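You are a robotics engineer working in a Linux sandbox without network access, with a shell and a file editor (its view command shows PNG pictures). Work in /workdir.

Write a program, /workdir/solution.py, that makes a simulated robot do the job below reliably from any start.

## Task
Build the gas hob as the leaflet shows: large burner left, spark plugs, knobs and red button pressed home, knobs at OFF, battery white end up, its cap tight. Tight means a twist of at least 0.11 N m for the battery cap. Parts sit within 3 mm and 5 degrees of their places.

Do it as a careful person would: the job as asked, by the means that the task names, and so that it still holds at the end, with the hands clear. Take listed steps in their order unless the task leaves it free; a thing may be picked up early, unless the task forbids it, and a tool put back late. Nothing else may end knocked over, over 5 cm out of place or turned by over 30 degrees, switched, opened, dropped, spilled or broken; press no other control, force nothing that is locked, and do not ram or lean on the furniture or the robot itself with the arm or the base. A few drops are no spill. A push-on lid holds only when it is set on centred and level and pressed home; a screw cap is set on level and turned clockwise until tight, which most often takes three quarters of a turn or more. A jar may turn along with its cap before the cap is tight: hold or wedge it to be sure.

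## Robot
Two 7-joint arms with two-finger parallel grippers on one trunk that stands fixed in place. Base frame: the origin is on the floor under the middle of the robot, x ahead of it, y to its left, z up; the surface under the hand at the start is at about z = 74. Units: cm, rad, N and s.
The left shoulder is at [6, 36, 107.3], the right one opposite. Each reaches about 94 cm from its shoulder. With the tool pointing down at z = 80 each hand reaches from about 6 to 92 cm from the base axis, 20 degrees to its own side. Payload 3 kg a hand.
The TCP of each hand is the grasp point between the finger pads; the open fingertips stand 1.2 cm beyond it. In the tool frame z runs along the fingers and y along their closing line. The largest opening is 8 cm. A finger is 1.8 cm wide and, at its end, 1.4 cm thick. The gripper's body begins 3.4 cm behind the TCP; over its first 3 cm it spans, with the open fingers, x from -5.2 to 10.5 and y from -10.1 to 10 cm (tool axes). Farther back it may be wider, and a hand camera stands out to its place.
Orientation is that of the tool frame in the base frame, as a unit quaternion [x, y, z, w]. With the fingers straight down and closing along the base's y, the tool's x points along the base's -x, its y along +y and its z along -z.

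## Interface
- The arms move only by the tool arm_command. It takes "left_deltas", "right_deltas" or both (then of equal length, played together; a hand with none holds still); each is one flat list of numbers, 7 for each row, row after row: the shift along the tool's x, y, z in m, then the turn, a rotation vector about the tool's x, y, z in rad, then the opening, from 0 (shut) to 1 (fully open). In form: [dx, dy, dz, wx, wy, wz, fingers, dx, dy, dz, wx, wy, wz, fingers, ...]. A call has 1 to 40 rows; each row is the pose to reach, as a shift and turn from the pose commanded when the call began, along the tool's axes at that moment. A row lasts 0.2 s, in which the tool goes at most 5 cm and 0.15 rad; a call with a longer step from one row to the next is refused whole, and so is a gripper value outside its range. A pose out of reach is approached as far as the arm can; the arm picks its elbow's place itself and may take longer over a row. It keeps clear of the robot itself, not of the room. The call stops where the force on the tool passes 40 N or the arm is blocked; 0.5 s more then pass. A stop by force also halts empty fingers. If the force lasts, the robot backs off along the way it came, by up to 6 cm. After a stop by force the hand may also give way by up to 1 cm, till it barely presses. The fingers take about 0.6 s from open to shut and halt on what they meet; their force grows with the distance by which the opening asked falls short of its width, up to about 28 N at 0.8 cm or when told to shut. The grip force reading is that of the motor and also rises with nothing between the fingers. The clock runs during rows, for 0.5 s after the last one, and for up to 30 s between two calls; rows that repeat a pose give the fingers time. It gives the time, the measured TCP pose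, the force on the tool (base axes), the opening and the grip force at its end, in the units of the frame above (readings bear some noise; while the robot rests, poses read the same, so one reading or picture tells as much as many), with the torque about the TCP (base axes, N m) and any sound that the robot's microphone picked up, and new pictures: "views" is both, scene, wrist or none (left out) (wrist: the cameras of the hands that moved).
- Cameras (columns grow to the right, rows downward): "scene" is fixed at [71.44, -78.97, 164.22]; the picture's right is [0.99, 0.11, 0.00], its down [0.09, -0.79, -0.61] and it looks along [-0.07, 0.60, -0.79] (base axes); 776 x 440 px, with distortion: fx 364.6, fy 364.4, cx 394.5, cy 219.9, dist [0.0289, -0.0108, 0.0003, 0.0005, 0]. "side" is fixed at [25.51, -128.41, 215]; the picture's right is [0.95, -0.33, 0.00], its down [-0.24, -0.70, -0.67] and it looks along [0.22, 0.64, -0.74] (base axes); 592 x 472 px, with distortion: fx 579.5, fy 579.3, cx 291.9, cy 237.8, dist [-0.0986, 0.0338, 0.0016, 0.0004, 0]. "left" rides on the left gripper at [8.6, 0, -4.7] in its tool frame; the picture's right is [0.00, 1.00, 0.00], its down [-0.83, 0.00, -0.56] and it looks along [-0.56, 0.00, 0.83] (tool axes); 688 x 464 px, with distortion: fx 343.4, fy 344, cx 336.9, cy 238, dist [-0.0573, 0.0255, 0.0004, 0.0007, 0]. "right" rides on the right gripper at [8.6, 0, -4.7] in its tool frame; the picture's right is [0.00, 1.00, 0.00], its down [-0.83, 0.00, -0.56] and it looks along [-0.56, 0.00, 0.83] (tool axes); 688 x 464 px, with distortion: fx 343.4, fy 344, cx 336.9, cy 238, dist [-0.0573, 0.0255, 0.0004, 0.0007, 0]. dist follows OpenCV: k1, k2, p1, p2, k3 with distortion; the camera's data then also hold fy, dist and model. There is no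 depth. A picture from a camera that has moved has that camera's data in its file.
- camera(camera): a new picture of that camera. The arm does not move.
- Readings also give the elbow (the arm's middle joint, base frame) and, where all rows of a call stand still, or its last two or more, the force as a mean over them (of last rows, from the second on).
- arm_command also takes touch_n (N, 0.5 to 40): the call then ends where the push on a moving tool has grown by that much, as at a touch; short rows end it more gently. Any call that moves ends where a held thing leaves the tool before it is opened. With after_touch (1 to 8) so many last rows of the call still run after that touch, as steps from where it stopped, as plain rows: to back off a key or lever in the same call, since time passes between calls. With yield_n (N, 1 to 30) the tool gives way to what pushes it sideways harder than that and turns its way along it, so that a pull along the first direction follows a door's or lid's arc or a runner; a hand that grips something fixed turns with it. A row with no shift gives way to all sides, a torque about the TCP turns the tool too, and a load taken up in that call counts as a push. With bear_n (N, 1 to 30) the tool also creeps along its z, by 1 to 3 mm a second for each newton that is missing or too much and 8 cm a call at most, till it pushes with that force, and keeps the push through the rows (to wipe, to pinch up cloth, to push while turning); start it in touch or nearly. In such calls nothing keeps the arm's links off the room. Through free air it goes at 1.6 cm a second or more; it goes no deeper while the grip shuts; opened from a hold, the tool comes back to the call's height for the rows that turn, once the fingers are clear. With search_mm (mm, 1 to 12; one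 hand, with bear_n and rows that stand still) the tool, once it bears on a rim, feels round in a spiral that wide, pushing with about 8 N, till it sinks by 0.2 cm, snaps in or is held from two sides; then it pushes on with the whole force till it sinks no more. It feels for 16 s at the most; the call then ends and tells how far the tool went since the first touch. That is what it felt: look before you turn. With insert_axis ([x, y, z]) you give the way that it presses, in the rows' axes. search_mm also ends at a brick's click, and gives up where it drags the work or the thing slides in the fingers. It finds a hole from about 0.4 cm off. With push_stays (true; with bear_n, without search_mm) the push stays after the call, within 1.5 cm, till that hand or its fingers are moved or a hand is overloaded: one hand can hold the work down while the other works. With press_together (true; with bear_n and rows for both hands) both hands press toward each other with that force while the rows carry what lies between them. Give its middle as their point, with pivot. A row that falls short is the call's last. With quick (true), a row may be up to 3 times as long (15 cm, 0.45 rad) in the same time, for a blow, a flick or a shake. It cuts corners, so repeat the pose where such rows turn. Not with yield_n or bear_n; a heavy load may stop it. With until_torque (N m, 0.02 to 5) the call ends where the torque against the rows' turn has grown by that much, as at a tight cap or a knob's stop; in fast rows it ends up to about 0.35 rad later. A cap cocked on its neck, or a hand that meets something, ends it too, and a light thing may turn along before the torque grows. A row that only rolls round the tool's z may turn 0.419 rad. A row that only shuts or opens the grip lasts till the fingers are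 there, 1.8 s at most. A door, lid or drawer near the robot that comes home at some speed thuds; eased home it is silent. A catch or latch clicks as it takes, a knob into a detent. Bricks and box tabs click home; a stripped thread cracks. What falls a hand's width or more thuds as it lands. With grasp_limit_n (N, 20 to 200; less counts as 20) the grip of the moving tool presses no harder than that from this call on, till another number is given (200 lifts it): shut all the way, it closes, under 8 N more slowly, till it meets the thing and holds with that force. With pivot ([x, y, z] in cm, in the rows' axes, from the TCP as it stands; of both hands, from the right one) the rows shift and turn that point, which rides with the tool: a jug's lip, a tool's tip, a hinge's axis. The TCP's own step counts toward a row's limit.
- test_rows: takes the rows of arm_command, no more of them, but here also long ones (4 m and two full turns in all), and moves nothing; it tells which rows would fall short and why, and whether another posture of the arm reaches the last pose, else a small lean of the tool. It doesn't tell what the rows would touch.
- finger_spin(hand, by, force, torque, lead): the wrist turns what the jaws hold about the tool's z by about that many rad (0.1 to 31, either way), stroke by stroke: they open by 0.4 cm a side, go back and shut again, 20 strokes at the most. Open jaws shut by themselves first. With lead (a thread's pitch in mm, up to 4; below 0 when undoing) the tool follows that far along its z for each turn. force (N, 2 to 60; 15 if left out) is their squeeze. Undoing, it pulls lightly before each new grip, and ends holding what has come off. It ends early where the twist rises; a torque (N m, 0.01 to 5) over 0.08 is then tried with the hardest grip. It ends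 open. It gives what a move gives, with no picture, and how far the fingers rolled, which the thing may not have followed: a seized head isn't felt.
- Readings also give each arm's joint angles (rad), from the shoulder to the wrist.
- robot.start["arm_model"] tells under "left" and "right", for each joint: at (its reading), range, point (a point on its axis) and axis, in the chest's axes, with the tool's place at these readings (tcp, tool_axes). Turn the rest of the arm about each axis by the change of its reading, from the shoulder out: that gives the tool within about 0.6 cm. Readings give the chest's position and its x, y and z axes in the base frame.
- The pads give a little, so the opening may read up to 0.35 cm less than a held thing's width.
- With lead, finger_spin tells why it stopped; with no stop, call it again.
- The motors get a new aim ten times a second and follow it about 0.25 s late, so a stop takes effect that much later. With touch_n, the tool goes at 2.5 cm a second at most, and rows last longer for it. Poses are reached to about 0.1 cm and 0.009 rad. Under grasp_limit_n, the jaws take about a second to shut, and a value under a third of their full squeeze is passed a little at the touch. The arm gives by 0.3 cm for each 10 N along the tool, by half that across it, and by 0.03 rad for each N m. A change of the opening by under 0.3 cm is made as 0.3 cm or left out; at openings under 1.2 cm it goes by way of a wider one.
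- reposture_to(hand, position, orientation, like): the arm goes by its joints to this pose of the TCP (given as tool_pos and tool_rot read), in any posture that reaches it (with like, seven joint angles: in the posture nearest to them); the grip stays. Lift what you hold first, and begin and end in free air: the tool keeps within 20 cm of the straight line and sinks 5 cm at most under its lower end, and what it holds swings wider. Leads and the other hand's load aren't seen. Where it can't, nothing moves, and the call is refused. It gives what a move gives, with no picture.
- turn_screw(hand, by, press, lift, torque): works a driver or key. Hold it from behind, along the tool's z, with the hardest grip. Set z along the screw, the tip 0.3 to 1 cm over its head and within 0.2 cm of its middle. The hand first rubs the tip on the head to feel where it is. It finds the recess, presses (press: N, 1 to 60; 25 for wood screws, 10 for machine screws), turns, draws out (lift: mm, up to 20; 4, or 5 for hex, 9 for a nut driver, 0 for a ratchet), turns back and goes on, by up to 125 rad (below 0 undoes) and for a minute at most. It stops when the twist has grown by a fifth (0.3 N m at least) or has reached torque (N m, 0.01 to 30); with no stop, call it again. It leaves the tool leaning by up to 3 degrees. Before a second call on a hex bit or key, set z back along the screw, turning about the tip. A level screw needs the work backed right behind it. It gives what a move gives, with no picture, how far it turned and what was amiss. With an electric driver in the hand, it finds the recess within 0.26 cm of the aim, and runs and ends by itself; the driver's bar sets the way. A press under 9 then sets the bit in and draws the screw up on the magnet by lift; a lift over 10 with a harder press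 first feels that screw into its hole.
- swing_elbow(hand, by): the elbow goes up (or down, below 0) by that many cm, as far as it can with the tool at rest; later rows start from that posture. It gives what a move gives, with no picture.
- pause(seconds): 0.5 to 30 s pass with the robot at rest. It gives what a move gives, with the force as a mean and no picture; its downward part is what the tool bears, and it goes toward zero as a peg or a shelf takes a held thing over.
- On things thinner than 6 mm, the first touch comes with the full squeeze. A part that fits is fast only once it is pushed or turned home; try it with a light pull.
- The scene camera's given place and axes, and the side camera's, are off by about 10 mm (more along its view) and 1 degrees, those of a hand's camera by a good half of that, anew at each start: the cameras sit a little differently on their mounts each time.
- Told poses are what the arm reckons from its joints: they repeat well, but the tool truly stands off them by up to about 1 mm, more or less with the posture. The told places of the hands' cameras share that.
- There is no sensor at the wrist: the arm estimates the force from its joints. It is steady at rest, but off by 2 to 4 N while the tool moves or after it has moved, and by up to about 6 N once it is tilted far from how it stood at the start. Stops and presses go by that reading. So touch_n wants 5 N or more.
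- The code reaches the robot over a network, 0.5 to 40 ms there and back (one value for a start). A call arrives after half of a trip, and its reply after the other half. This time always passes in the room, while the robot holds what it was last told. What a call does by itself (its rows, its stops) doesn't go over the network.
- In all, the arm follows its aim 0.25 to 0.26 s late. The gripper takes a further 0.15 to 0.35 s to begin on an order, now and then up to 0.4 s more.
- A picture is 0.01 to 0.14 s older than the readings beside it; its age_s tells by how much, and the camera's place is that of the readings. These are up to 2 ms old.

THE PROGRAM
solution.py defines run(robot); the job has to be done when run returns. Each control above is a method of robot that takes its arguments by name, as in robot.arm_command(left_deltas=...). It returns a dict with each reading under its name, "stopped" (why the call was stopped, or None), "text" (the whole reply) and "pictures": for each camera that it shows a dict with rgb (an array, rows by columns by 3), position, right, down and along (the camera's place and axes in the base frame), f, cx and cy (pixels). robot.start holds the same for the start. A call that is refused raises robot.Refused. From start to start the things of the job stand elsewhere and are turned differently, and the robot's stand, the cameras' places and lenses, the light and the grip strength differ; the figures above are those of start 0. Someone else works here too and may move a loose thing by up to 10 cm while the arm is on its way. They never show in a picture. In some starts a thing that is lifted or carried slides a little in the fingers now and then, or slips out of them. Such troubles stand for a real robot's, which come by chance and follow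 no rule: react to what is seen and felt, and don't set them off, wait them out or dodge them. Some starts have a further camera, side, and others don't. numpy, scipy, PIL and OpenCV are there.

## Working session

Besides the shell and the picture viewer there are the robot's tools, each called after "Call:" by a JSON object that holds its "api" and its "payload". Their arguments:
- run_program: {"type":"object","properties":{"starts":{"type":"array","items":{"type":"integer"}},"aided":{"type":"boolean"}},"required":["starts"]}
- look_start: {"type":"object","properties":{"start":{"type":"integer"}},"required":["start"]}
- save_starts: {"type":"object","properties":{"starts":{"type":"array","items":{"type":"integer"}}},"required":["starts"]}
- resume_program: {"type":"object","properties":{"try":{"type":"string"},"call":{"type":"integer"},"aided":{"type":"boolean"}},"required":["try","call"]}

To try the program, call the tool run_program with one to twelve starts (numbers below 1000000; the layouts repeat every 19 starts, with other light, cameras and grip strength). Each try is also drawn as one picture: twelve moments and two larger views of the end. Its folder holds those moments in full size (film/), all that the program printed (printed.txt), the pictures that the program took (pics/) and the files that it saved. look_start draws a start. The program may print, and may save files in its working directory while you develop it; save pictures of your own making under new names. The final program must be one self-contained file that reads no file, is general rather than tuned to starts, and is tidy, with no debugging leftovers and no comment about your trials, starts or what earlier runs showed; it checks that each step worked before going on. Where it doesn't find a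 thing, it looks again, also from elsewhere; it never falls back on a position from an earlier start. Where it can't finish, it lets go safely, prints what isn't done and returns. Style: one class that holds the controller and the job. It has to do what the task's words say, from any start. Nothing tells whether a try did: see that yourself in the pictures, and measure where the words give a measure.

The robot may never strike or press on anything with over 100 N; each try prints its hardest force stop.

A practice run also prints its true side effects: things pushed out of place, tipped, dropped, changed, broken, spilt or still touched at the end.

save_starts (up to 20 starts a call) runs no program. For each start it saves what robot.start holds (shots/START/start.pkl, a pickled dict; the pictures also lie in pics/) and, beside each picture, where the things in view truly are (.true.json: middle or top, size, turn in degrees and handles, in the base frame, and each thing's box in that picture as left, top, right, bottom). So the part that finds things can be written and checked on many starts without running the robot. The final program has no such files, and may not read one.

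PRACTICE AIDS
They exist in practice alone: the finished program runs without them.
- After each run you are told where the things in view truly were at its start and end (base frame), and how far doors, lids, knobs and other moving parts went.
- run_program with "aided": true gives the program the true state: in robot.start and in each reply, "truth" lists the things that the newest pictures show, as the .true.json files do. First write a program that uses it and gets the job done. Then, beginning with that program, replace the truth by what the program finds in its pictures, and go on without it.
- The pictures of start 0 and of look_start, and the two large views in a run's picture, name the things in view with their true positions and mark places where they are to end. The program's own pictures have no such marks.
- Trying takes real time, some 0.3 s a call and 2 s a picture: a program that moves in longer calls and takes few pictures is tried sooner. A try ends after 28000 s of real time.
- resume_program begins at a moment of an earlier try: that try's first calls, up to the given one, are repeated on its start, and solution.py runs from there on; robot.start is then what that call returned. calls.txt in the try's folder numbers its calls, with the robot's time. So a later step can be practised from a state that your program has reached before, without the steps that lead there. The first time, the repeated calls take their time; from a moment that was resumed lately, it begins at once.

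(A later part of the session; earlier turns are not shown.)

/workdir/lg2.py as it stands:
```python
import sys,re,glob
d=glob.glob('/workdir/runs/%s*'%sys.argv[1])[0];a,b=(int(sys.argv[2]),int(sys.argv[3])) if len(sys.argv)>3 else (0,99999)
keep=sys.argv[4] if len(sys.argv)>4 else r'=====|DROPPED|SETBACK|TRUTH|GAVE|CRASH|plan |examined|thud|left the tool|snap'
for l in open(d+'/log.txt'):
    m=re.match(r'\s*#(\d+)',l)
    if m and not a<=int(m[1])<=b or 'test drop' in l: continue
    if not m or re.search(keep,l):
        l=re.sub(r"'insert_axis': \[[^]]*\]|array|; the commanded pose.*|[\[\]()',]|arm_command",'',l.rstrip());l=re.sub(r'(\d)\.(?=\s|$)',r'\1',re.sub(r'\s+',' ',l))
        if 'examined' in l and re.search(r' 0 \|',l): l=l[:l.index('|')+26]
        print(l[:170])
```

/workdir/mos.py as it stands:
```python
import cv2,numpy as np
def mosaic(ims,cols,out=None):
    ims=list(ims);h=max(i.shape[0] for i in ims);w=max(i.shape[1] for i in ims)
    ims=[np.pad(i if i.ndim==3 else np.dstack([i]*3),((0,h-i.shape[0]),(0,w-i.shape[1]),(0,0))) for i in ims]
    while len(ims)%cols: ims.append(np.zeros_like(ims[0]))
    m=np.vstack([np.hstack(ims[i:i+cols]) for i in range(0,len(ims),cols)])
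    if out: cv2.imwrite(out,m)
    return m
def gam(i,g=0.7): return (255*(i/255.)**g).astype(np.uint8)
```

```bash
cd /workdir && cat src/e_plan.py && cat devhook.py
```

```text
# ---------------------------------------------------------------- reach and room

def skin(shape, spacing=0.16):
    """Points all over a shape's surface."""
    points = []
    for at, profile in shape.lathes:
        for a, b in zip(profile, np.roll(profile, -1, axis=0)):
            for r, z in np.linspace(a, b, int(np.linalg.norm(b - a) / spacing) + 2):
                angles = np.linspace(0, 2 * np.pi, int(2 * np.pi * r / spacing) + 2)
                points.append(np.c_[at[0] + r * np.cos(angles), at[1] + r * np.sin(angles), z + 0 * angles])
    for into, (low, high) in shape.boxes:
        ticks = [np.linspace(a, b, int((b - a) / spacing) + 2) for a, b in zip(low, high)]
        for axis in range(3):
            faces = np.meshgrid(*[t[[0, -1]] if k == axis else t for k, t in enumerate(ticks)])
            points.append(moved(inverse(into), np.stack(faces, axis=-1).reshape(-1, 3)))
    return np.vstack(points)


def block_skin(blocks, spacing):
    return skin(union(*[box(low, high, bare=True) for low, high in blocks]), spacing)


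SKINS = {name: skin(sort.shape) for name, sort in KINDS.items()}
HOB_SKIN = skin(WHOLE_HOB)
BODY_SKIN = np.vstack([block_skin(BODY_BLOCKS[:4], 0.55), block_skin(BODY_BLOCKS[4:], 1.2)])
WRIST_SKIN = skin(lathe([(0, -7), (4, -6), (7, -1)]), 1.0)


@functools.lru_cache(500)
def finger_skin(*openings):
    return block_skin([block for opening in openings for block in finger_blocks(opening)], 0.45)


OPEN_HAND_SKIN = np.vstack([BODY_SKIN, finger_skin(FULL_OPENING)])
MARGINS = 0.25, 0.5, 1.0


def headroom(heights, pose, points):
    """The least height of the points above the height map."""
    points = moved(pose, points)
    return float((points[:, 2] - heights[cell_of(points)]).min())


def stance(hand, pose):
    """Position, yaw, tilt and roll of the tool, the yaw counted within the wrist's range."""
    axes, middle = pose @ DOWN, bearing(hand, pose) - HANDS[hand] * 45 * DEG
    yaw = middle + wrap(np.arctan2(axes[1, 0], axes[0, 0]) - middle)
    return np.r_[pose[:3, 3], yaw, np.arcsin(np.clip(axes[2, 0], -1, 1)), np.arctan2(axes[2, 1], axes[2, 2])]


def other_hand(hand):
    return "left" if hand == "right" else "right"


def rest_pose(hand):
    return shift(35, 41 * HANDS[hand], 113) @ aim()


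def shoulder(hand):
    return np.array([6.0, 36.0 * HANDS[hand], 107.3])


def bearing(hand, pose):
    x, y, _ = moved(pose, [0, 0, -20.7]) - shoulder(hand)
    return np.arctan2(y, x)


def wrist_of(hand, pose):
    way = bearing(hand, pose)
    outward = np.array([np.cos(way), np.sin(way), 0])
    return moved(pose, [0, 0, -20.7]) - 8.8 * unit(outward - (outward @ pose[:3, 2]) * pose[:3, 2])


def strain(hand, pose):
    """The cost of holding the tool at a pose; infinite where the arm cannot."""
    way, wrist = bearing(hand, pose), wrist_of(hand, pose)
    stretch = np.linalg.norm(wrist - shoulder(hand))
    rolled = stance(hand, pose)[3] - way
    if not 26 < stretch < 70 or abs(rolled + HANDS[hand] * 45 * DEG) > 150 * DEG:
        return np.inf
    if np.hypot(*(wrist - rest_pose(other_hand(hand))[:3, 3])[:2]) < 23:
        return np.inf
    return 0.25 * rolled ** 2 + 0.1 * max(stretch - 64, 30 - stretch, 0) + 0.003 * stretch


def route(hand, poses, pace):
    """Tool poses along the straight stretches through the given ones, at most pace apart."""
    stances = [stance(hand, pose) for pose in poses]
    steps = []
    for a, b in zip(stances[:-1], stances[1:]):
        count = int(max(np.linalg.norm(b[:3] - a[:3]) / pace, (abs(b[3] - a[3]) + np.hypot(*(b - a)[4:])) / 0.14)) + 1
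        steps += [shift(*s[:3]) @ aim(*s[3:]) for s in np.linspace(a, b, count + 1)[1:]]
    return steps


def between(hand, start, goal, share, offset):
    """A tool pose part of the way from start to goal, set off by the offset."""
    middle = (1 - share) * stance(hand, start) + share * stance(hand, goal)
    return shift(*middle[:3] + offset) @ aim(*middle[3:])


def least_height(hand, pose, heights, points):
    """The height of the tool at which the points on it, or the wrist, would touch the height map."""
    return pose[2, 3] - min(headroom(heights, pose, points), headroom(heights, shift(*wrist_of(hand, pose)), WRIST_SKIN))


def high_way(hand, start, goal, heights, points):
    """The corners of a way that leads up and across to above the goal."""
    ways = []
    for back in (0, 8, 16):
        corners = [start, between(hand, start, goal, 0.5, [-back, 0, 0]), goal]
        safe = max(least_height(hand, pose, heights, points) for pose in route(hand, corners, 1.5)) + 1.5
        corners = [shift(z=max(safe - pose[2, 3], 0)) @ pose for pose in corners]
        ways.append((-safe - back / 4 - 15 * (strain(hand, corners[1]) == np.inf), corners))
    return best_of(ways)[1]


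def looking(point, distance, yaw, tilt):
    """The tool pose from which its camera sees the point in the middle of the picture."""
    camera = aim(yaw, tilt) @ MOUNT
    return shift(*(np.asarray(point) - distance * camera[:3, 2] - camera[:3, 3])) @ aim(yaw, tilt)


# ---------------------------------------------------------------- ways to hold the parts

def grips(tip, width, yaws=(0,), x=0.0, play=1.1, tilts=(0, 10, -10, 20, -20, 30, -30, -40), rough=False):
    """Holds with the fingertips at the height tip of the part.

    A play below 0 spreads the fingers inside the part; a rough hold is too loose to fit it with.
    """
    found = []
    for yaw in yaws:
        for tilt in np.multiply(tilts, DEG):
            pose = shift(x, 0, tip + 0.5 * np.cos(tilt) + 0.9 * abs(np.sin(tilt))) @ aim(yaw * DEG, tilt) @ shift(z=-0.7)
            found.append(Record(pose=pose, width=width, ready=width + play, grip=0.0 if play > 0 else FULL_OPENING,
                                cost=1.5 * rough + 2 * abs(tilt) + 6 * tilt ** 2, rough=rough, fixed=False))
    return found


AROUND = range(0, 360, 15)
HOLDS = {
    "spark plug": grips(2.0, 0.7, play=1.3),
    "drip bowl": grips(0.32, 7.1, AROUND, play=-1.6, tilts=(0, 8, -8, 16, -16)),
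    "large burner base": grips(0.7, 5.3),
    "small burner base": grips(0.7, 4.15),
    "large flame ring": grips(0.15, 5.5),
    "small flame ring": grips(0.15, 4.3),
    "large burner cap": grips(0.13, 5.75),
    "small burner cap": grips(0.13, 4.55),
    "pan support": grips(4.35, 0.6, (0, 180), x=2.95, play=1.2),
    "bezel": grips(0.12, 4.05),
    "knob": grips(1.0, 1.3, (0, 180), play=1.2) + grips(0.15, 3.4, AROUND, tilts=(0, 10, -10), rough=True),
    "battery": grips(3.9, 1.4, play=1.4),
    "battery cap": grips(0.8, 2.95, tilts=(0, 10, -10)),
    "red button": grips(0.15, 2.05),
}


WAISTS = {"spark plug": (2.2, 1.4, 0.6), "battery": (4.45, 3.0, 1.4), "knob": (0.55,), "bezel": (0.45,),
          "large burner base": (1.45,), "large flame ring": (0.55,), "large burner cap": (0.7,), "battery cap": (0.9,),
          "small burner base": (1.45,), "small flame ring": (0.55,), "small burner cap": (0.7,), "red button": (0.55,)}


def grabs(name, pose):
    """Holds from above on a fallen part; they are rough unless the fingers close across its axis at its first waist."""
    points, found = moved(pose, SKINS[name]), []
    for k, height in enumerate(WAISTS.get(name, ()) if lean(pose) > 8 * DEG else ()):
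        waist = moved(pose, [0, 0, height])
        depth = np.clip(waist[2] - points[:, 2].min() - 0.07, 0.25, 0.75)
        for yaw in np.arctan2(pose[1, 2], pose[0, 2]) + np.arange(0, 360, 15) * DEG:
            for tilt in np.array([-49, -46, -42, -38, -28, -15, 0, 10, 20, 25]) * DEG:
                inset = max(depth * abs(np.sin(tilt)), 0.9 - 1.2 * abs(tilt))
                beyond = (depth - inset * abs(np.sin(tilt))) / np.cos(tilt)
                tool = shift(*waist) @ aim(yaw, tilt) @ shift(np.sign(tilt) * (inset - 0.9), 0, beyond - FINGERTIP)
                x, y, _ = np.abs(moved(inverse(tool), points)).T
                askew, width = abs(tool[:3, 1] @ pose[:3, 2]), round(2 * y[x < 1.3].max(), 1)
                if width < FULL_OPENING - 1 and (askew < 0.02 or abs(tilt) < 30 * DEG):
                    found.append(Record(pose=inverse(pose) @ tool, width=width, ready=width + 1.0, grip=0.0, fixed=True,
                                        cost=2 + 2 * abs(tilt) + 4 * askew + 0.3 * k,
                                        rough=askew > 0.02 or k > 0 or name == "knob"))
    return found


def shoves(name, pose, way):
    """Holds in name only, with the shut fingers just behind a part that is to be pushed along the way."""
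    points, middle, found = moved(pose, SKINS[name]), middle_of(name, pose), []
    for yaw, tilt in itertools.product(range(0, 360, 15), (0, 15, -15, -30)):
        attitude = aim(np.arctan2(way[1], way[0]) + yaw * DEG, tilt * DEG)
        fingers = moved(attitude, finger_skin(0.0))
        z = points[:, 2].min() + 0.15 - fingers[:, 2].min()
        back = (fingers[fingers[:, 2] + z < points[:, 2].max()] @ way).max() - ((points - middle) @ way).min() + 0.2
        found.append(Record(pose=inverse(pose) @ shift(*(middle - back * way)[:2], z) @ attitude, width=0.0, ready=0.0,
                            cost=abs(tilt) * DEG + 3 * abs(np.sin(2 * yaw * DEG))))
    return sorted(found, key=lambda hold: hold.cost)


def let_downs(name, hold):
    """Each (cost, pose about the origin) in which a hold can let a part go over a level surface.

    A slender part has to be stood up exactly or else laid down. A squat one tips upright by itself from half way
    over, a flat one from nearly on its edge; one that is upside down is let fall a little to get that far.
    """
    sort, found = KINDS[name], []
    thin = sort.height < 0.55 * sort.radius
    for tilt in [np.arctan2(-hold.pose[2, 0], -hold.pose[2, 2]), *np.arange(-80, 51, 5) * DEG]:
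        attitude = aim(0, tilt) @ inverse(hold.pose)
        x, y, _ = middle_of(name, attitude)
        attitude = shift(-x, -y, -moved(attitude, SKINS[name])[:, 2].min()) @ attitude
        lift, tipped = max(0.25 - moved(attitude @ hold.pose, BODY_SKIN)[:, 2].min(), 0), lean(attitude)
        if sort.slender:
            cost, lift = (2 * lift + 30 * tipped if tipped < 3 * DEG else 14 + 30 * abs(tipped - np.pi / 2)), 0
        elif tipped < (77 if thin else 48) * DEG:
            cost = 5 * tipped
        else:
            cost = 8 + 10 * abs(tipped - (77 if thin else 90) * DEG)
        if abs(tilt) < (54 if sort.slender else 81) * DEG and lift < (3.3 if tipped > 1 else 0.5):
            found.append((cost + lift + abs(tilt), shift(z=lift) @ attitude))
    return sorted(found, key=lambda entry: entry[0])


def settled(name, pose):
    """The measured pose, put right where the thing plainly rests on the table or on the hob's plate."""
    if KINDS[name].tumble == 90 * DEG and pose[2, 2] < 0:
        pose = pose @ shift(z=KINDS[name].height) @ turn(y=np.pi)
    lowest = moved(pose, SKINS[name])[:, 2].min()
    for level in (TABLE, TABLE + PLATE):
        if lean(pose) < 5 * DEG and abs(pose[2, 3] - level) < 0.2:
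            return flat(*middle_of(name, pose)[:2], level, heading(pose))
        if lean(pose) > 60 * DEG and abs(lowest - level) < 0.3:
            return shift(z=level - lowest) @ pose
    return pose


def step(name, x, y, z, above, way="set"):
    """A part, its seat in the hob's frame, how far above the seat it is free of the hob, and how it goes on."""
    return Record(name=name, seat=shift(x, y, z), above=above, way=way)


SIZES = (("large", BURNER), ("small", -BURNER))
STEPS = [*[step("spark plug", SOCKET, y, 0.1, 0.8, "press") for _, y in SIZES],
         *[step("drip bowl", 0, y, 0, 3.5) for _, y in SIZES],
         *[step(f"{size} burner base", 0, y, 0.2, 1.7) for size, y in SIZES],
         *[step(f"{size} flame ring", 0, y, 2.1, 0.6) for size, y in SIZES],
         *[step(f"{size} burner cap", 0, y, 2.7, 0.6) for size, y in SIZES],
         *[step("pan support", 0, y, 0, 1.5) for _, y in SIZES],
         *[step("bezel", SPINDLE, y, 0, 2.2) for _, y in SIZES],
         *[step("knob", SPINDLE, y, 0.9, 1.4, "press") for _, y in SIZES],
         step("battery", SPINDLE, 0, -3.8, 4.4, "drop"),
         step("battery cap", SPINDLE, 0, 0, 1.3, "screw"),
         step("red button", SPINDLE, 0, 1.82, 0.7, "press")]
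LEFT_TO_GO = {"set": 0, "press": 0, "drop": 0.9, "screw": 0.44}


def variants(name, pose):
    """The poses in which a thing looks the same as in this one."""
    return [pose @ turn(z=yaw) for yaw in np.arange(0, 2 * np.pi - 0.01, KINDS[name].period or 15 * DEG)]


def misplacement(name, error):
    """How much of the allowed error a part uses up, given its pose counted from its seat."""
    turned = abs(wrap(heading(error), KINDS[name].period)) if KINDS[name].period else 0
    return max(np.hypot(*error[:2, 3]) / 0.28, error[2, 3] / 0.3, max(lean(error), turned) / (4.5 * DEG))


def variant_near(name, pose, other):
    return min(variants(name, pose), key=lambda variant: angle_between(variant, other))
import pickle,time,json,glob,os,re,sys
sys.path.insert(0,'/workdir')
from mos import mosaic,gam
np.set_printoptions(suppress=True,linewidth=200)
class Counting:
    def __init__(s,r): s.r=r;s.n=0;s.start=r.start;s.Refused=r.Refused;s.log=open('log.txt','w')
    def __getattr__(s,k):
        def f(**a):
            s.n+=1;o=getattr(s.r,k)(**a)
            extra=[l for l in o['text'].splitlines() if not re.match(r'(left|right)[_ ]|chest|time_s|stops so far',l)]
            if extra: print('   #%d'%s.n,k,{x:y for x,y in a.items() if 'deltas' not in x},' | '.join(extra)[:400],file=s.log,flush=True)
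            return o
        return f
def overlay(v,shape,pose,others,size=260,pad=25):
    _,_,px,nn=expected(v,shape,pose,others)
    if not len(px): return np.zeros((size,size,3),np.uint8)
    c=(px.min(0)+px.max(0))/2;half=np.ptp(px,axis=0).max()/2+pad;k=size/(2*half)
    A=np.array([[-k,0,size/2+k*c[0]],[0,-k,size/2+k*c[1]]])
    im=gam(cv2.warpAffine(np.clip(v.rgb,0,255).astype(np.uint8)[...,::-1],A,(size,size),flags=cv2.INTER_CUBIC),.7).copy()
    off,con=nearest_edges(v,px,nn,2)
    for p,o,cc in zip(px@A[:,:2].T+A[:,2],off,con):
        cv2.circle(im,(int(p[0]*16),int(p[1]*16)),12,(0,255,0) if abs(o)<1 and cc>.3 else (0,0,255),-1,cv2.LINE_AA,4)
    return im
class Dev(HobBuilder):
    ims=[]
    k=0
    def note(s,*w):
        if w[0]=='SETBACK':
            s.save(s.k)
            if not isinstance(w[2],Setback): import traceback;print('CRASH',''.join(traceback.format_exception(w[2])),file=s.robot.log)
            w=w[:2]
        print('#%d'%s.robot.n,*[round(float(x),2) if isinstance(x,(float,np.floating)) else x for x in w],file=s.robot.log,flush=True)
    def show(s,v,name,pose,others):
        im=overlay(v,KINDS[name].shape,pose,others);cv2.putText(im,'%d'%s.robot.n,(2,14),0,.5,(255,255,0));s.ims.append(im)
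        cv2.imwrite('show_%03d_%d.png'%(s.robot.n,len(s.ims)),im)
    def view(s,hand):
        v=super().view(hand);p=dict(s.reading['pictures'][hand]);p['rgb']=cv2.imencode('.png',p['rgb'])[1]
        pickle.dump((p,{k:x for k,x in s.reading.items() if k!='pictures'},s.state()),open('view_%03d.pkl'%s.robot.n,'wb'));return v
    drop=False
    def truth(s,name):
        T=s.reading.get('truth') or [];T=T.get('things',[]) if isinstance(T,dict) else T
        s.note('TRUTH',[(t['centre'],t.get('yaw'),t.get('tilt')) for t in T if name.split()[-1] in t['name'] and (name.split()[0] in t['name'])])
    def examine(s,name,*a):
        r=super().examine(name,*a)
        if r: s.truth(name)
        return r
    def cross(s,hand,goal,**o):
        if not(s.drop and s.held and s.held.hand==hand and apart(goal,s.tool(hand))>6): return super().cross(hand,goal,**o)
        s.drop=False;got=[];rng=np.random.default_rng(int(s.reading['time_s']*10)+CFG.get('seed',0))
        s.move=lambda h,*p,**k:got.extend(p) or True
        super().cross(hand,goal,**o);del s.move
        steps=route(hand,[s.tool(hand),*got],3.5);k=int(rng.integers(2,max(3,len(steps)-3)));h=s.held
        tilt=turn(y=rng.choice([0,0,.14,-.14]));steps=steps[:k]+[steps[k-1]@tilt]+[p@tilt for p in steps[k:k+2]]
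        if k>25: s.command(hand,steps[:20]);steps=steps[20:];k-=20
        back,rows=inverse(s.tool(hand)),[]
        for i,p in enumerate(steps):
            c=back@p;rows+=[*c[:3,3]/100,*rotvec(c),(s.openings[hand] if i<k else h.hold.ready)/8]
        s.held=None;s.openings[hand]=h.hold.ready
        s.call('arm_command',**{hand+'_deltas':[float(x) for x in rows]},quick=True)
        s.leads[h.name]=middle_of(h.name,s.tool(hand)@h.pose);s.note('DROPPED',h.name,s.leads[h.name].round(1))
        raise Setback('test drop')
    def state(s): return {k:(np.packbits(v) if k in('bare','beyond') else v) for k,v in s.__dict__.items() if k not in('robot','reading')}
    def key(s): return '%.0f_%.0f_%.0f_%.0f'%(*s.reading['left_tool_pos'][:2],*s.reading['right_tool_pos'][:2])
    def save(s,k):
        pickle.dump((s.robot.n,k,s.reading['time_s'],np.r_[s.reading['left_tool_pos'],s.reading['right_tool_pos']],s.state()),open('ckpt_%03d.pkl'%s.robot.n,'wb'))
    def load(s):
        n,k,t,pos,st=pickle.load(open(CFG['ckpt'],'rb'))
        assert pos is None or np.abs(pos-np.r_[s.reading['left_tool_pos'],s.reading['right_tool_pos']]).max()<.5,'wrong ckpt'
        for f in('bare','beyond'): st[f]=np.unpackbits(st[f]).reshape(CELLS).astype(bool if f=='bare' else np.uint8)
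        s.__dict__.update(st);s.robot.n=n;s.ims=[];return k
CFG=json.load(open('/workdir/cfg.json'))
def run(robot):
    t0=time.time();b=Dev(Counting(robot));k0=0
    if robot.start['time_s']>1:
        if isinstance(CFG['ckpt'],list):
            P=np.r_[robot.start['left_tool_pos'],robot.start['right_tool_pos']]
            CFG['ckpt']=min(CFG['ckpt'],key=lambda f:abs(pickle.load(open(f,'rb'))[2]-robot.start['time_s'])+np.abs(pickle.load(open(f,'rb'))[3]-P).sum())
        k0=b.load();b.drop=False
    else:
        b.persist(b.get_bearings);b.note('missing',[n for n in KINDS if b.missing(n)])
    if CFG.get('script'): return exec(open('/workdir/'+CFG['script']).read(),dict(globals(),b=b))
    for k in CFG.get('steps') or range(k0,min(CFG.get('end',len(STEPS)),k0+CFG.get('count',99))):
        b.k=k;b.save(k);b.note('=====',k,STEPS[k].name,'wall',round(time.time()-t0))
        b.drop=k in CFG.get('drops',[]) and (k>k0 or robot.start['time_s']<1 or CFG.get('dropfirst'))
        if not b.persist(b.fit_part,STEPS[k],attempts=CFG.get('attempts',10)):
            print('GAVE UP at',k);b.note('GAVE UP',k)
            if not CFG.get('drops'): break
    b.save(k+1)
    b.persist(b.withdraw,attempts=2)
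```

```bash
cd /workdir && python3 lg2.py 029_start29 | cut -c1-200 | grep -E "=====|DROPPED|SETBACK|examined|TRUTH|snap|plan|CRASH|check" | head -100
```

```text
#22 ===== 0 spark plug wall 0
#22 plan spark plug right 0.81 52 -8 78 34 0 0 75 -1 83 33 0 0
#31 DROPPED spark plug 59.5 -7.1 82.9
#34 examined spark plug 58.4 -9.6 74.8 2.74 18.41 |0.85 18 55.4 -9 74.3 90 50 102 107 |0.65 -11 59.4 -13 74.2 97 1 0 41
#34 TRUTH 55.4 -9.0 74.4 -175.0 90
#34 plan spark plug right 0.8 52 -15 78 19 0 0 75 -1 83 33 0 0
 #45 {bear_n: 20 } heard: snap
#49 ===== 1 spark plug wall 99
#49 plan spark plug left 22.79 55 -8 76 5 20 -0 65 23 75 0 0 -0
#57 DROPPED spark plug 54.4 14.2 76.7
#61 examined spark plug 51.1 11.4 74.8 2.03 -4.52 |0.62 -5 51.9 11.7 74.3 98 19 29 87 |0.45 -44 51.9 11.8 75.4 38 2 68 58
#63 examined spark plug 54.4 14.2 75 7 8.84 |0.75 9 51.6 11.6 74.5 96 27 25 78 |0.63 2 51.1 11.5 74.3 84 23 22 81
#65 examined spark plug 51.6 11.6 74.8 1.5 -8.65 |0.61 -9 51.7 11.6 74.7 93 20 31 97 |0.57 -29 51.6 11.7 74.2 98 16 91 97
#66 plan spark plug right 0.32 53 -15 78 18 0 0 76 -18 83 18 0 0
#68 SETBACK the spark plug is not where it was
#71 examined spark plug 46.1 -13.6 74.8 2 -111.99 |0.06 -112 47.1 -13.8 75.8 9 -6 4 76
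#75 examined spark plug 51.2 11 74.8 2.33 16.82 |0.78 17 51.6 11.6 74.4 91 35 21 93 |0.51 -29 52.3 11.9 75.2 40 3 41 47
#75 TRUTH 51.5 11.6 74.4 -77.0 90
#79 examined battery 46.6 -13.7 74.8 2.1 2.1 |0.56 2 46 -13.8 76.5 1 60 12 184 |0.18 -181 47.3 -14.5 76.2 136 -16 96 139
#79 TRUTH 46.0 -13.7 76.5 55.0 0
#79 plan drip bowl left 0.58 53 17 76 -66 0 0 68 40 76 45 0 0
#91 plan spark plug right 17.05 51 12 75 14 0 0 58 20 75 120 0 0
#110 examined spark plug 58 20.1 74.8 2.44 36.59 |0.91 37 58.1 20.3 74.4 90 53 2 101
#110 TRUTH 58.1 20.2 74.4 30.0 90
#110 plan spark plug left 17.37 58 21 75 -59 -0 -0 64 22 75 90 -0 -0
#115 SETBACK the spark plug was missed
#118 examined spark plug 45.8 15.2 74.8 2.51 28.79 |0.88 29 45.7 15.3 74.4 89 48 22 101 |0.56 -17 45.6 15.3 74.7 118 24 29 110
#118 TRUTH 45.6 15.2 74.4 31.0 90
#118 plan spark plug left 16.73 45 16 75 -59 0 0 56 18 75 60 0 0
#133 examined spark plug 56.5 18.2 74.8 2.38 37.35 |0.91 37 56.4 18 74.4 89 54 0 103 |0.50 -36 56.4 18.1 75 132 15 35 102
#133 TRUTH 56.4 18.0 74.4 150.0 90
#133 plan spark plug right 17.5 56 18 75 60 -0 0 54 24 75 0 -0 0
#149 examined spark plug 54.3 23.9 74.8 2.44 36.55 |0.89 37 54.3 24 74.3 89 53 0 103 |0.00 -97 56.3 24.5 75 136 -7 10 58
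#149 TRUTH 54.3 23.9 74.4 90.0 90
#149 plan spark plug right 8.22 53 24 76 180 -49 -0 76 -20 83 108 40 0
 #166 {bear_n: 20 } heard: snap
#170 ===== 2 drip bowl wall 872
#170 plan drip bowl left 0.66 68 40 76 -15 0 0 71 -1 82 -12 0 0
#180 DROPPED drip bowl 67 30.6 76.8
#186 examined drip bowl 67.8 33.4 74.8 4.13 274.65 |0.92 275 67.4 33.3 75.4 8 363 152 717 |0.39 -576 67.4 33.4 76.7 19 -7 983 700
#186 TRUTH 67.4 33.2 75.4 -91.0 8 59.4 -38.8 74.7 169.0 0
#186 plan drip bowl left 0.82 68 33 76 14 -8 -0 71 -1 82 18 0 0
#199 ===== 3 drip bowl wall 1192
#199 plan drip bowl right 0.69 59 -39 76 -70 0 0 72 -19 82 33 0 0
#210 DROPPED drip bowl 71.4 -22.2 85.2
#214 examined drip bowl 72.6 -29.7 74.8 4.73 221.17 |0.89 221 70.6 -25.5 81.3 4 327 254 743 |0.23 -591 71.8 -25.4 83.8 37 -86 1664 448
#214 TRUTH 71.2 -1.1 80.9 -87.0 0 70.6 -25.5 81.3 -117.0 5
#214 plan drip bowl right 0.89 71 -26 82 3 -4 -0 72 -19 82 33 0 0
#227 ===== 4 large burner base wall 1547
#227 plan large burner base right 1.98 62 -52 76 -15 0 0 71 -1 82 33 0 0
#234 DROPPED large burner base 62.7 -11.9 84.1
#238 examined large burner base 59 -12.1 81 18.92 49.15 |0.84 49 60.5 -14.8 81.3 1 79 0 279 |0.38 -140 71 -13.1 84.3 90 -18 86 163
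#238 TRUTH 60.5 -14.7 81.4 -102.0 0
#238 plan large burner base right 2.16 61 -15 82 69 0 0 71 -1 82 33 0 0
#252 ===== 5 small burner base wall 1694
#252 plan small burner base left 6.41 78 35 76 90 -30 0 72 -19 83 -192 -30 0
#263 DROPPED small burner base 65.2 14.9 80.3
#269 examined small burner base 63.1 17.8 74.8 2.24 160.14 |0.72 160 62.9 17.7 75.2 1 209 56 406 |0.40 -253 62.9 17.7 75.7 179 52 412 368
#269 TRUTH 62.9 17.6 75.2 88.0 0
#269 plan small burner base right 2.52 63 18 76 -37 10 0 72 -19 82 18 10 0
```

```bash
cd /workdir && python3 lg2.py 030_start30 | cut -c1-200 | grep -E "=====|DROPPED|SETBACK|examined|TRUTH|snap|plan|CRASH|check" | head -100
```

```text
#21 ===== 0 spark plug wall 0
#21 plan spark plug left 0.63 50 5 78 -31 0 0 76 8 84 -14 0 0
#28 DROPPED spark plug 65.2 6.8 84.9
#32 examined spark plug 59.9 -3.2 81 20.69 -8.25 |0.77 -8 50.7 -2.1 76.1 26 2 3 22 |0.51 -11 50.5 5.5 75.7 139 4 0 20
#34 examined spark plug 50.7 -2.1 78 1.5 -7.75 |0.66 -8 50 -1.1 75.3 120 3 0 29 |0.56 -13 50.7 -1.7 75.4 63 3 0 31
#40 examined spark plug 58.8 -3.7 74.8 20.79 -5.12 |0.82 -5 61.5 6.5 81.8 4 7 2 42 |0.60 -11 72.7 8 80.9 97 0 0 17
#43 examined spark plug 61.5 6.5 81.5 1.5 12.03 |0.79 12 61.5 6.4 82 1 25 1 66 |0.52 -37 62.6 7 80.6 102 7 69 77
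#43 TRUTH 61.5 6.4 81.9 -84.0 0
#43 TRUTH 61.5 6.4 81.9 -84.0 0
#43 plan spark plug left 0.65 50 -2 78 -46 0 0 76 8 84 -14 0 0
 #56 {bear_n: 20 } heard: snap
#60 ===== 1 spark plug wall 314
#60 plan spark plug right 0.9 61 6 84 42 10 0 76 -9 84 16 10 0
#67 DROPPED spark plug 68.4 3.1 83.6
#73 examined spark plug 59.5 -1.5 74.8 21.9 -6.17 |0.75 -6 77.8 8.4 80.5 96 4 2 26 |0.68 -13 64.9 4.5 82.2 16 13 2 40
#77 examined spark plug 77.8 8.4 81 1.5 -33.24 |0.62 -33 76.3 8.2 82 0 -7 51 77 |0.40 -52 77 8.1 82.8 126 -4 17 63
#81 examined spark plug 58.3 -18.8 74.8 5.62 -34.53 |0.55 -35 63.6 -24 75.3 92 -1 28 76 |0.38 -37 65.2 -24.5 74.2 92 1 7 46
#91 examined spark plug 76.8 -12.6 81 8 -10.84 |0.58 -11 73.9 -9 80.6 106 6 1 39 |0.54 -20 73.4 -10.3 81 116 6 12 56
#93 examined spark plug 73.9 -9 82.8 1.5 -27.43 |0.44 -27 74.2 -8.6 80.4 101 2 7 40 |0.40 -29 73.3 -9 81 100 4 6 41
#95 examined spark plug 76.7 -0.6 81 8 -32.26 |0.52 -32 72.3 -8.1 81.2 116 4 22 72 |0.49 -33 72.2 7.8 81.6 112 -1 18 52
#98 examined spark plug 76.6 11.4 81 8 -25.17 |0.52 -25 72.4 9.9 82.3 19 -2 3 41 |0.48 -29 72.6 8.8 82.1 63 -1 41 34
#107 examined spark plug 63.1 -47.9 74.8 2 -81.99 |0.24 -82 64.4 -46.6 75.8 31 -1 50 72 |0.14 -95 60.9 -48.3 75.7 17 -9 48 65
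#109 examined spark plug 51.7 -47.6 74.8 2 -122.0 |0.00 -122 49.7 -49.8 75.1 142 -23 0 66
#109 SETBACK the spark plug was not found
#112 examined spark plug 59.4 -0 74.8 22.11 3.86 |0.75 4 65 4.7 81.9 1 16 7 45 |0.63 -9 59.7 -3.1 75.5 111 5 0 45
#115 examined spark plug 65 4.7 81 1.5 3.3 |0.70 3 65 4.7 81.9 1 21 27 70 |0.42 -55 65.6 4.9 81.5 31 -4 38 67
#115 TRUTH 65.0 4.7 81.9 -93.0 0
#115 TRUTH 65.0 4.7 81.9 -93.0 0
#115 plan spark plug right 0.65 65 5 83 32 0 0 76 -9 84 16 0 0
 #127 {bear_n: 20 } heard: snap
#131 ===== 2 drip bowl wall 1088
#131 plan drip bowl left 0.8 60 30 76 72 0 0 73 8 82 -29 0 0
#140 DROPPED drip bowl 66.4 19.4 82.6
#144 examined drip bowl 64.9 23.3 74.8 4.35 248.55 |0.87 249 64.7 23.5 74.7 0 321 52 705 |0.34 -688 64.3 23.1 76.8 18 -55 1030 703
#144 TRUTH 64.6 23.6 74.7 -28.0 0 62.5 -29.0 74.7 35.0 0
#147 examined small burner base 50.6 42.1 74.8 2.23 142.94 |0.84 143 50.3 42.1 75.2 0 188 32 398 |0.48 -210 50.3 42.1 75.9 168 34 410 367
#147 TRUTH 50.3 42.1 75.2 -132.0 0
#147 plan drip bowl left 2.11 65 24 76 77 -8 0 73 8 82 16 -8 0
#157 ===== 3 drip bowl wall 1438
#157 plan drip bowl right 1.12 62 -29 76 95 0 0 73 -9 82 -29 0 0
#163 SETBACK the drip bowl was missed
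#166 examined drip bowl 67.4 -31.5 74.8 3.99 342.45 |0.96 342 67.1 -31.4 74.7 0 410 7 729 |0.34 -520 66.5 -32.1 77.9 47 -38 804 534
#166 TRUTH 72.6 8.2 80.9 -89.0 0 67.2 -31.4 74.7 35.0 0
#166 plan drip bowl right 1.5 67 -31 76 125 0 0 73 -9 82 1 0 0
#174 DROPPED drip bowl 73.6 -11 85.2
#177 examined drip bowl 59.3 -0.7 74.8 17.25 258.55 |0.94 259 72.4 -11.4 82.6 21 321 2 678 |0.83 -70 72.6 8.2 80.9 0 -19 40 463
#177 TRUTH 72.6 8.2 80.9 -89.0 0 72.4 -11.4 82.7 -90.0 21
#177 plan drip bowl right 0.4 72 -12 83 29 21 -0 73 -9 82 31 0 0
#188 ===== 4 large burner base wall 1976
#188 plan large burner base right 3.09 83 -50 76 -15 10 0 73 8 82 31 10 0
#194 DROPPED large burner base 72.2 -37 77 
#197 examined large burner base 71.9 -40.1 74.8 2.52 195.46 |0.91 195 71.6 -40 75.2 1 240 4 448 |0.50 -198 71.6 -40 75.7 179 46 633 386
#197 TRUTH 71.6 -40.0 75.2 75.0 0
#197 plan large burner base right 2.79 71 -40 76 1 10 0 73 8 82 31 10 0
#208 ===== 5 small burner base wall 2084
#208 plan small burner base left 1.81 50 42 76 5 10 0 73 -9 82 -29 10 0
#215 DROPPED small burner base 63.8 1 84.1
#219 examined small burner base 59.5 -8.7 74.8 9.2 -261.49 |0.35 -261 65.3 -10 82.3 56 -29 237 273 |0.29 -264 50.3 -3.5 76 101 -39 150 244
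#222 examined small burner base 63.8 1 81 7 65.35 |0.81 65 61.1 3.9 81.3 1 100 0 332 |0.53 -141 61.1 3.9 81.8 174 19 208 346
#222 TRUTH 61.1 3.9 81.4 -156.0 0
#225 examined battery 56.2 2.9 74.8 2.01 44.91 |0.73 45 55.6 2.9 76.5 1 74 34 201 |0.10 -266 57.2 3.8 76.6 55 -26 96 185
#225 TRUTH 55.5 2.9 76.5 -15.0 0
#225 plan small burner base right 0.88 61 4 82 46 0 0 73 -9 82 16 0 0
```

```bash
cd /workdir && echo '{}' > cfg.json && cat build.py && python3 build.py && python3 lint.py; wc solution.py
```

```text
import sys,glob
s=''.join(open(f).read().rstrip('\n')+'\n\n\n' for f in sorted(glob.glob('/workdir/src/*.py'))).rstrip('\n')+'\n'
if len(sys.argv)>1: s+="\n\nexec(open('/workdir/%s').read())\n"%sys.argv[1]
else:
    s=''.join(l for l in s.splitlines(True) if not(l.rstrip().endswith('# DEV') or l.lstrip().startswith(('self.note(','self.show('))))
    s=s.replace('\n\n\n\n','\n\n\n');open('/workdir/final.py','w').write(s)
open('/workdir/solution.py','w').write(s)
unused globals {'_', 'run'}
Setback dups set() undefined set() unused set()
HobBuilder dups set() undefined set() unused {'__init__', 'build'}
long [702, 762, 801, 946, 976, 1247, 1253, 1452, 1531, 1571, 1592, 1616, 1930]
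  1972  12587 101274 solution.py
```

```bash
cd /workdir && cat src/a_geom.py src/b_models.py
```

```text
import functools
import itertools
from types import SimpleNamespace as Record

import cv2
import numpy as np
from scipy.ndimage import grey_closing, maximum_filter1d
from scipy.optimize import least_squares
from scipy.spatial.transform import Rotation

# Lengths are in cm, angles in rad, poses are 4 x 4 matrices.
DEG = np.pi / 180
TABLE = 74.0


class Setback(Exception):
    """A step did not go as meant; it may be tried again."""


# ---------------------------------------------------------------- poses

def shift(x=0.0, y=0.0, z=0.0):
    pose = np.eye(4)
    pose[:3, 3] = x, y, z
    return pose


def turn(x=0.0, y=0.0, z=0.0):
    pose = np.eye(4)
    pose[:3, :3] = cv2.Rodrigues(np.array([x, y, z], float))[0]
    return pose


def twist(six):
    return shift(*six[:3]) @ turn(*six[3:6])


def flat(x, y, z, yaw=0.0):
    return shift(x, y, z) @ turn(z=yaw)


def spun(pose, yaw):
    """The pose turned about the vertical through its origin."""
    return shift(*pose[:3, 3]) @ turn(z=yaw) @ shift(*-pose[:3, 3]) @ pose


def inverse(pose):
    back = np.eye(4)
    back[:3, :3] = pose[:3, :3].T
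    back[:3, 3] = -pose[:3, :3].T @ pose[:3, 3]
    return back


def moved(pose, points):
    return np.asarray(points, float) @ pose[:3, :3].T + pose[:3, 3]


def rotvec(pose):
    return Rotation.from_matrix(pose[:3, :3]).as_rotvec()


def heading(pose):
    return float(np.arctan2(pose[1, 0] - pose[0, 1], pose[0, 0] + pose[1, 1]))


def lean(pose):
    return float(np.arccos(np.clip(pose[2, 2], -1, 1)))


def wrap(angle, period=2 * np.pi):
    return (angle + period / 2) % period - period / 2


def apart(a, b):
    return float(np.linalg.norm(a[:2, 3] - b[:2, 3]))


def angle_between(a, b):
    return float(np.linalg.norm(rotvec(inverse(a) @ b)))


def altered(record, **changes):
    return Record(**{**vars(record), **changes})


def unit(vectors):
    return vectors / np.maximum(np.linalg.norm(vectors, axis=-1, keepdims=True), 1e-9)


# ---------------------------------------------------------------- solid models

def circle(x, y, z, r):
    """Points and tangents of a level circle."""
    count = 20 if r < 0.62 else 40 if r < 1.67 else 64 if r < 4 else 100
    a = (np.arange(count) + 0.5) * 2 * np.pi / count
    return np.c_[x + r * np.cos(a), y + r * np.sin(a), np.full(count, z), -np.sin(a), np.cos(a), 0 * a]


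def line(a, b, count):
    """Points and tangents of a straight edge."""
    a, b = np.array(a, float), np.array(b, float)
    along = (np.arange(count)[:, None] + 0.5) / count
    return np.c_[a + along * (b - a), np.tile(unit(b - a), (count, 1))]


def lathe(profile, rims=None, at=(0.0, 0.0)):
    """A solid of revolution; the (r, z) profile runs up the outside, and rims lists its sharp corners."""
    profile = np.array(profile, float)
    rims = range(len(profile)) if rims is None else rims
    marks = [circle(*at, profile[i, 1], profile[i, 0]) for i in rims if profile[i, 0] > 0]
    return Record(lathes=[(np.array(at, float), profile)], boxes=[], marks=np.vstack(marks + [np.zeros((0, 6))]))


def box(low, high, pose=np.eye(4), spacing=0.4, bare=False):
    corner = np.array([low, high], float)
    marks = [np.zeros((0, 6))]
    for axis in range(0 if bare else 3):
        count = int(np.ceil((corner[1, axis] - corner[0, axis]) / spacing + 0.37))
        for i, j in np.ndindex(2, 2):
            ends = np.zeros((2, 3))
            ends[:, axis] = corner[:, axis]
            ends[:, (axis + 1) % 3] = corner[i, (axis + 1) % 3]
            ends[:, (axis + 2) % 3] = corner[j, (axis + 2) % 3]
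            marks.append(line(*moved(pose, ends), count))
    return Record(lathes=[], boxes=[(inverse(pose), corner)], marks=np.vstack(marks))


def drawn(*marks):
    """Edges without a solid: prints and holes."""
    return Record(lathes=[], boxes=[], marks=np.vstack(marks))


def union(*shapes):
    return Record(lathes=[a for s in shapes for a in s.lathes], boxes=[a for s in shapes for a in s.boxes],
                  marks=np.vstack([s.marks for s in shapes]))


def hidden(shape, points, eye, skip=0.1):
    """Which of the points the shape hides from the eye; all in the shape's frame."""
    way = unit(eye - points)
    blocked = np.zeros(len(points), bool)
    with np.errstate(all="ignore"):
        for at, profile in shape.lathes:
            middle = np.r_[at, (profile[:, 1].max() + profile[:, 1].min()) / 2]
            bound = np.hypot(profile[:, 0].max(), np.ptp(profile[:, 1]) / 2)
            near = np.nonzero(np.linalg.norm(np.cross(middle - points, way), axis=1) < bound)[0]
            p, d = points[near] - np.r_[at, 0], way[near]
            (r0, z0), (r1, z1) = profile.T, np.roll(profile, -1, axis=0).T
            level = np.abs(z1 - z0) < 1e-6
            t = (z0[level] - p[:, 2:]) / d[:, 2:]
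            r = np.hypot(p[:, :1] + t * d[:, :1], p[:, 1:2] + t * d[:, 1:2])
            hit = ((t > skip) & ((r - r0[level]) * (r - r1[level]) < 0)).any(axis=1)
            r0, z0, r1, z1 = r0[~level], z0[~level], r1[~level], z1[~level]
            slope = (r1 - r0) / (z1 - z0)
            r, grow = r0 + slope * (p[:, 2:] - z0), slope * d[:, 2:]
            a = (d[:, :2] ** 2).sum(1, keepdims=True) - grow ** 2
            b = (p[:, :2] * d[:, :2]).sum(1, keepdims=True) - r * grow
            root = np.sqrt(b * b - a * ((p[:, :2] ** 2).sum(1, keepdims=True) - r * r))
            for t in ((-b + root) / a, (-b - root) / a):
                z = p[:, 2:] + t * d[:, 2:]
                hit |= ((t > skip) & ((z - z0) * (z - z1) < 0)).any(axis=1)
            blocked[near] |= hit
        for into, corner in shape.boxes:
            p, d = moved(into, points), way @ into[:3, :3].T
            t0, t1 = (corner[0] - p) / d, (corner[1] - p) / d
            enter, leave = np.minimum(t0, t1).max(axis=1), np.maximum(t0, t1).min(axis=1)
            blocked |= leave > np.maximum(enter, 0) + skip / 4
    return blocked


def outline(shape, eye):
    """Points and tangents of the shape's edges and contours, and which of them the eye sees."""
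    marks, seen = [shape.marks], [np.ones(len(shape.marks), bool)]
    for at, profile in shape.lathes:
        dx, dy = eye[:2] - at
        for (r0, z0), (r1, z1) in zip(profile[:-1], profile[1:]):
            if z1 - z0 < 0.33:
                continue
            cosine = (r0 + (r1 - r0) / (z1 - z0) * (eye[2] - z0)) / max(np.hypot(dx, dy), 1e-6)
            count = int(np.ceil((z1 - z0) / 0.16 + 0.37))
            for side in (-1, 1):
                a = np.arctan2(dy, dx) + side * np.arccos(np.clip(cosine, -1, 1))
                out = np.array([np.cos(a), np.sin(a)])
                marks.append(line([*(at + (r0 + 0.002) * out), z0], [*(at + (r1 + 0.002) * out), z1], count))
                seen.append(np.full(count, abs(cosine) < 0.9))
    marks = np.vstack(marks)
    seen = np.concatenate(seen) & ~hidden(shape, marks[:, :3], eye)
    seen &= np.abs((marks[:, 3:] * unit(eye - marks[:, :3])).sum(axis=1)) < 0.95
    return marks, seen


# ---------------------------------------------------------------- the robot's hand

HANDS = {"left": 1, "right": -1}
DOWN = np.diag([-1.0, 1.0, -1.0, 1.0])
MOUNT = shift(8.6, 0, -4.7) @ turn(y=-0.5982) @ turn(z=np.pi / 2)
FULL_OPENING = 8.0
FINGERTIP = 1.2


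def aim(yaw=0.0, tilt=0.0, roll=0.0):
    """Tool orientation; a positive tilt points the fingers away from the camera's side."""
    return turn(z=yaw) @ turn(y=-tilt) @ turn(x=roll) @ DOWN


def finger_blocks(opening):
    gap = opening / 2
    blocks = [((-0.9, gap, -0.7), (0.9, gap + 1.45, FINGERTIP)),
              ((-1.0, gap + 0.7, -1.7), (1.0, gap + 2.1, -0.7)),
              ((-1.1, gap + 1.2, -3.4), (1.1, gap + 2.75, -1.7))]
    return blocks + [((a[0], -b[1], a[2]), (b[0], -a[1], b[2])) for a, b in blocks]


def finger_screen(opening):
    return union(*[box(np.subtract(a, 0.05), np.add(b, 0.05), bare=True) for a, b in finger_blocks(opening)])


BODY_BLOCKS = [((-2.2, -10.2, -5.0), (2.2, 10.2, -3.4)), ((-3.2, -10.4, -11.0), (3.2, 10.4, -5.0)),
               ((-5.4, -2.2, -8.5), (-2.8, 2.2, -4.2)), ((7.0, -1.8, -8.5), (11.0, 1.8, -4.2)),
               ((3.0, -0.8, -10.0), (8.0, 0.8, -6.5)), ((-6.0, -6.0, -26.0), (6.0, 6.0, -10.0))]

# ---------------------------------------------------------------- the hob and its parts

# The hob's frame lies on its top plate between the burners, with x to the back and y to the left.
PLATE = 6.2
BURNER, SOCKET, SPINDLE, PEG = 8.8, 3.7, -10.39, 5.82


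def hob_model():
    pieces = [lathe([(0.79, 0), (1.01, 0), (1.01, 0.36), (0.9, 0.54), (0.79, 0.54)], (0, 1, 2, 4), (SPINDLE, 0))]
    for y in (BURNER, -BURNER):
        pieces += [lathe([(0, 0), (0.385, 0), (0.385, 0.38), (0.14, 0.69), (0, 0.69)], (1, 3), (a * PEG, y + b * PEG))
                   for a in (-1, 1) for b in (-1, 1)]
        pieces += [lathe([(0, 0), (1.2, 0), (1.2, 1.59), (0.88, 1.81), (0, 1.81)], None, (0, y)),
                   lathe([(0, 0), (0.65, 0), (0.65, 0.64), (0.56, 0.81), (0.5, 0.81), (0.36, 0.66), (0.36, 0.1),
                          (0, 0.1)], (1, 4), (SOCKET, y)),
                   lathe([(0, 0), (1.29, 0), (1.29, 0.52), (1.1, 0.7), (0.3, 0.7), (0.3, 2.08), (0.2, 2.18), (0, 2.18)],
                         (1, 2, 4, 5), (SPINDLE, y)),
                   drawn(circle(SPINDLE, y + 3.15, 0, 0.37), circle(SPINDLE, y - 3.15, 0, 0.21))]
    return union(*pieces)


HOB = hob_model()
HOB_BODY = box((-12.6, -18.05, -PLATE), (9.5, 18.05, 0), bare=True)
WHOLE_HOB = union(HOB, HOB_BODY)
HOB_EDGES = union(*[box((-12.6 + inset, -18.05 + inset, -PLATE), (9.5 - inset, 18.05 - inset, -drop), spacing=0.2)
                    for inset, drop in ((0, 0.8), (0.25, 0.25), (0.8, 0))])
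BLOCK_HOLES = [shift(0, y, 0.44) for y in (-3.58, 3.58)]


def ring_model(inner, outer, height):
    return lathe([(inner, 0), (outer, 0), (outer, height), (inner, height)])


def base_model(outer, neck):
    return lathe([(1.25, 0), (1.79, 0), (1.79, 0.7), (outer, 1.0), (outer, 1.9), (neck, 1.9), (neck, 2.24),
                  (neck - 0.1, 2.4), (1.25, 2.4)], (0, 1, 3, 4, 5, 7, 8))


def cap_model(spigot, rim):
    return lathe([(0, 0), (spigot - 0.1, 0), (spigot, 0.1), (spigot, 0.5), (rim, 0.5), (rim, 0.9), (0.7 * rim, 1.07),
                  (0, 1.15)], (1, 4, 5))


def bowl_model():
    dish = lathe([(1.27, 0), (5, 0), (5.6, 1.4), (5.39, 1.4), (4.85, 0.2), (1.27, 0.2)], (1, 2, 3, 4, 5))
    return union(dish, drawn(circle(SOCKET, 0, 0.2, 0.885)))


def support_model():
    return union(*[box(low, high, turn(z=k * np.pi / 2), 0.6) for k in range(4) for low, high in (
        ((6.3, -7, 0), (7, 7, 0.78)), ((6.3, -0.3, 0.78), (7, 0.3, 4.4)), ((2, -0.3, 4.4), (7, 0.3, 5.33)))])


def knob_model():
    mark = [(0.31, 0.17, 2.39), (1.75, 0.17, 2.39), (1.75, -0.17, 2.39), (0.31, -0.17, 2.39)]
    return union(ring_model(0, 1.735, 0.8), box((-1.6, -0.645, 0.8), (1.6, 0.645, 2.34), spacing=0.25),
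                 drawn(*[line(mark[k - 1], mark[k], 10 if k % 2 else 3) for k in range(4)]))


def block_model():
    return union(box((-1.78, -5.16, 0), (1.78, 5.16, 1.55)), drawn(circle(0, 0, 1.55, 0.77)))


def kind(shape, count, radius, height, tint, period=0.0, tumble=180):
    """period is the turn after which the thing looks the same (0 if round), tumble the most that it lies tilted."""
    return Record(shape=shape, count=count, radius=radius, height=height, tint=tint, period=period, tumble=tumble * DEG,
                  slender=height > 2 * radius)


KINDS = {
    "spark plug": kind(lathe([(0, 0), (0.37, 0), (0.37, 2.7), (0.19, 2.87), (0.05, 2.87), (0.05, 3.25), (0.21, 3.25),
                              (0.21, 3.3), (0, 3.3)], (1, 3, 7)), 2, 0.37, 3.3, "pale", tumble=125),
    "drip bowl": kind(bowl_model(), 2, 5.6, 1.4, "pale", 2 * np.pi, tumble=36),
    "large burner base": kind(base_model(2.68, 2.11), 1, 2.68, 2.4, "pale"),
    "small burner base": kind(base_model(2.09, 1.51), 1, 2.09, 2.4, "pale"),
    "large flame ring": kind(ring_model(2.19, 2.73, 1.08), 1, 2.73, 1.08, "warm", tumble=90),
    "small flame ring": kind(ring_model(1.59, 2.15, 1.08), 1, 2.15, 1.08, "warm", tumble=90),
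    "large burner cap": kind(cap_model(2.11, 2.89), 1, 2.89, 1.15, "dark"),
    "small burner cap": kind(cap_model(1.49, 2.29), 1, 2.29, 1.15, "dark"),
    "pan support": kind(support_model(), 2, 9.9, 5.33, "dark", np.pi / 2, tumble=36),
    "bezel": kind(ring_model(1.35, 2.03, 0.82), 2, 2.03, 0.82, "pale", tumble=90),
    "knob": kind(knob_model(), 2, 1.73, 2.38, "dark", 2 * np.pi),
    "battery": kind(lathe([(0, 0), (0.72, 0), (0.72, 3.64), (0.72, 4.81), (0.235, 4.81), (0.235, 5), (0, 5)],
                          (1, 2, 3, 5)), 1, 0.72, 5.0, "green"),
    "battery cap": kind(lathe([(1.05, 0), (1.48, 0), (1.48, 1.6), (1.1, 1.8), (0.6, 1.8), (0.6, 2.3), (0.5, 2.38),
                               (0, 2.38), (0, 1.2), (1.05, 1.2)], (0, 1, 2, 4, 6)), 1, 1.48, 2.38, "dark"),
    "red button": kind(lathe([(0.59, 0), (1.04, 0), (1.04, 0.95), (0.8, 1.2), (0, 1.2), (0, 0.8), (0.59, 0.8)],
                             (0, 1, 2)), 1, 1.04, 1.2, "red"),
    "block": kind(block_model(), 1, 5.46, 1.55, "warm", np.pi, tumble=0),
}
```

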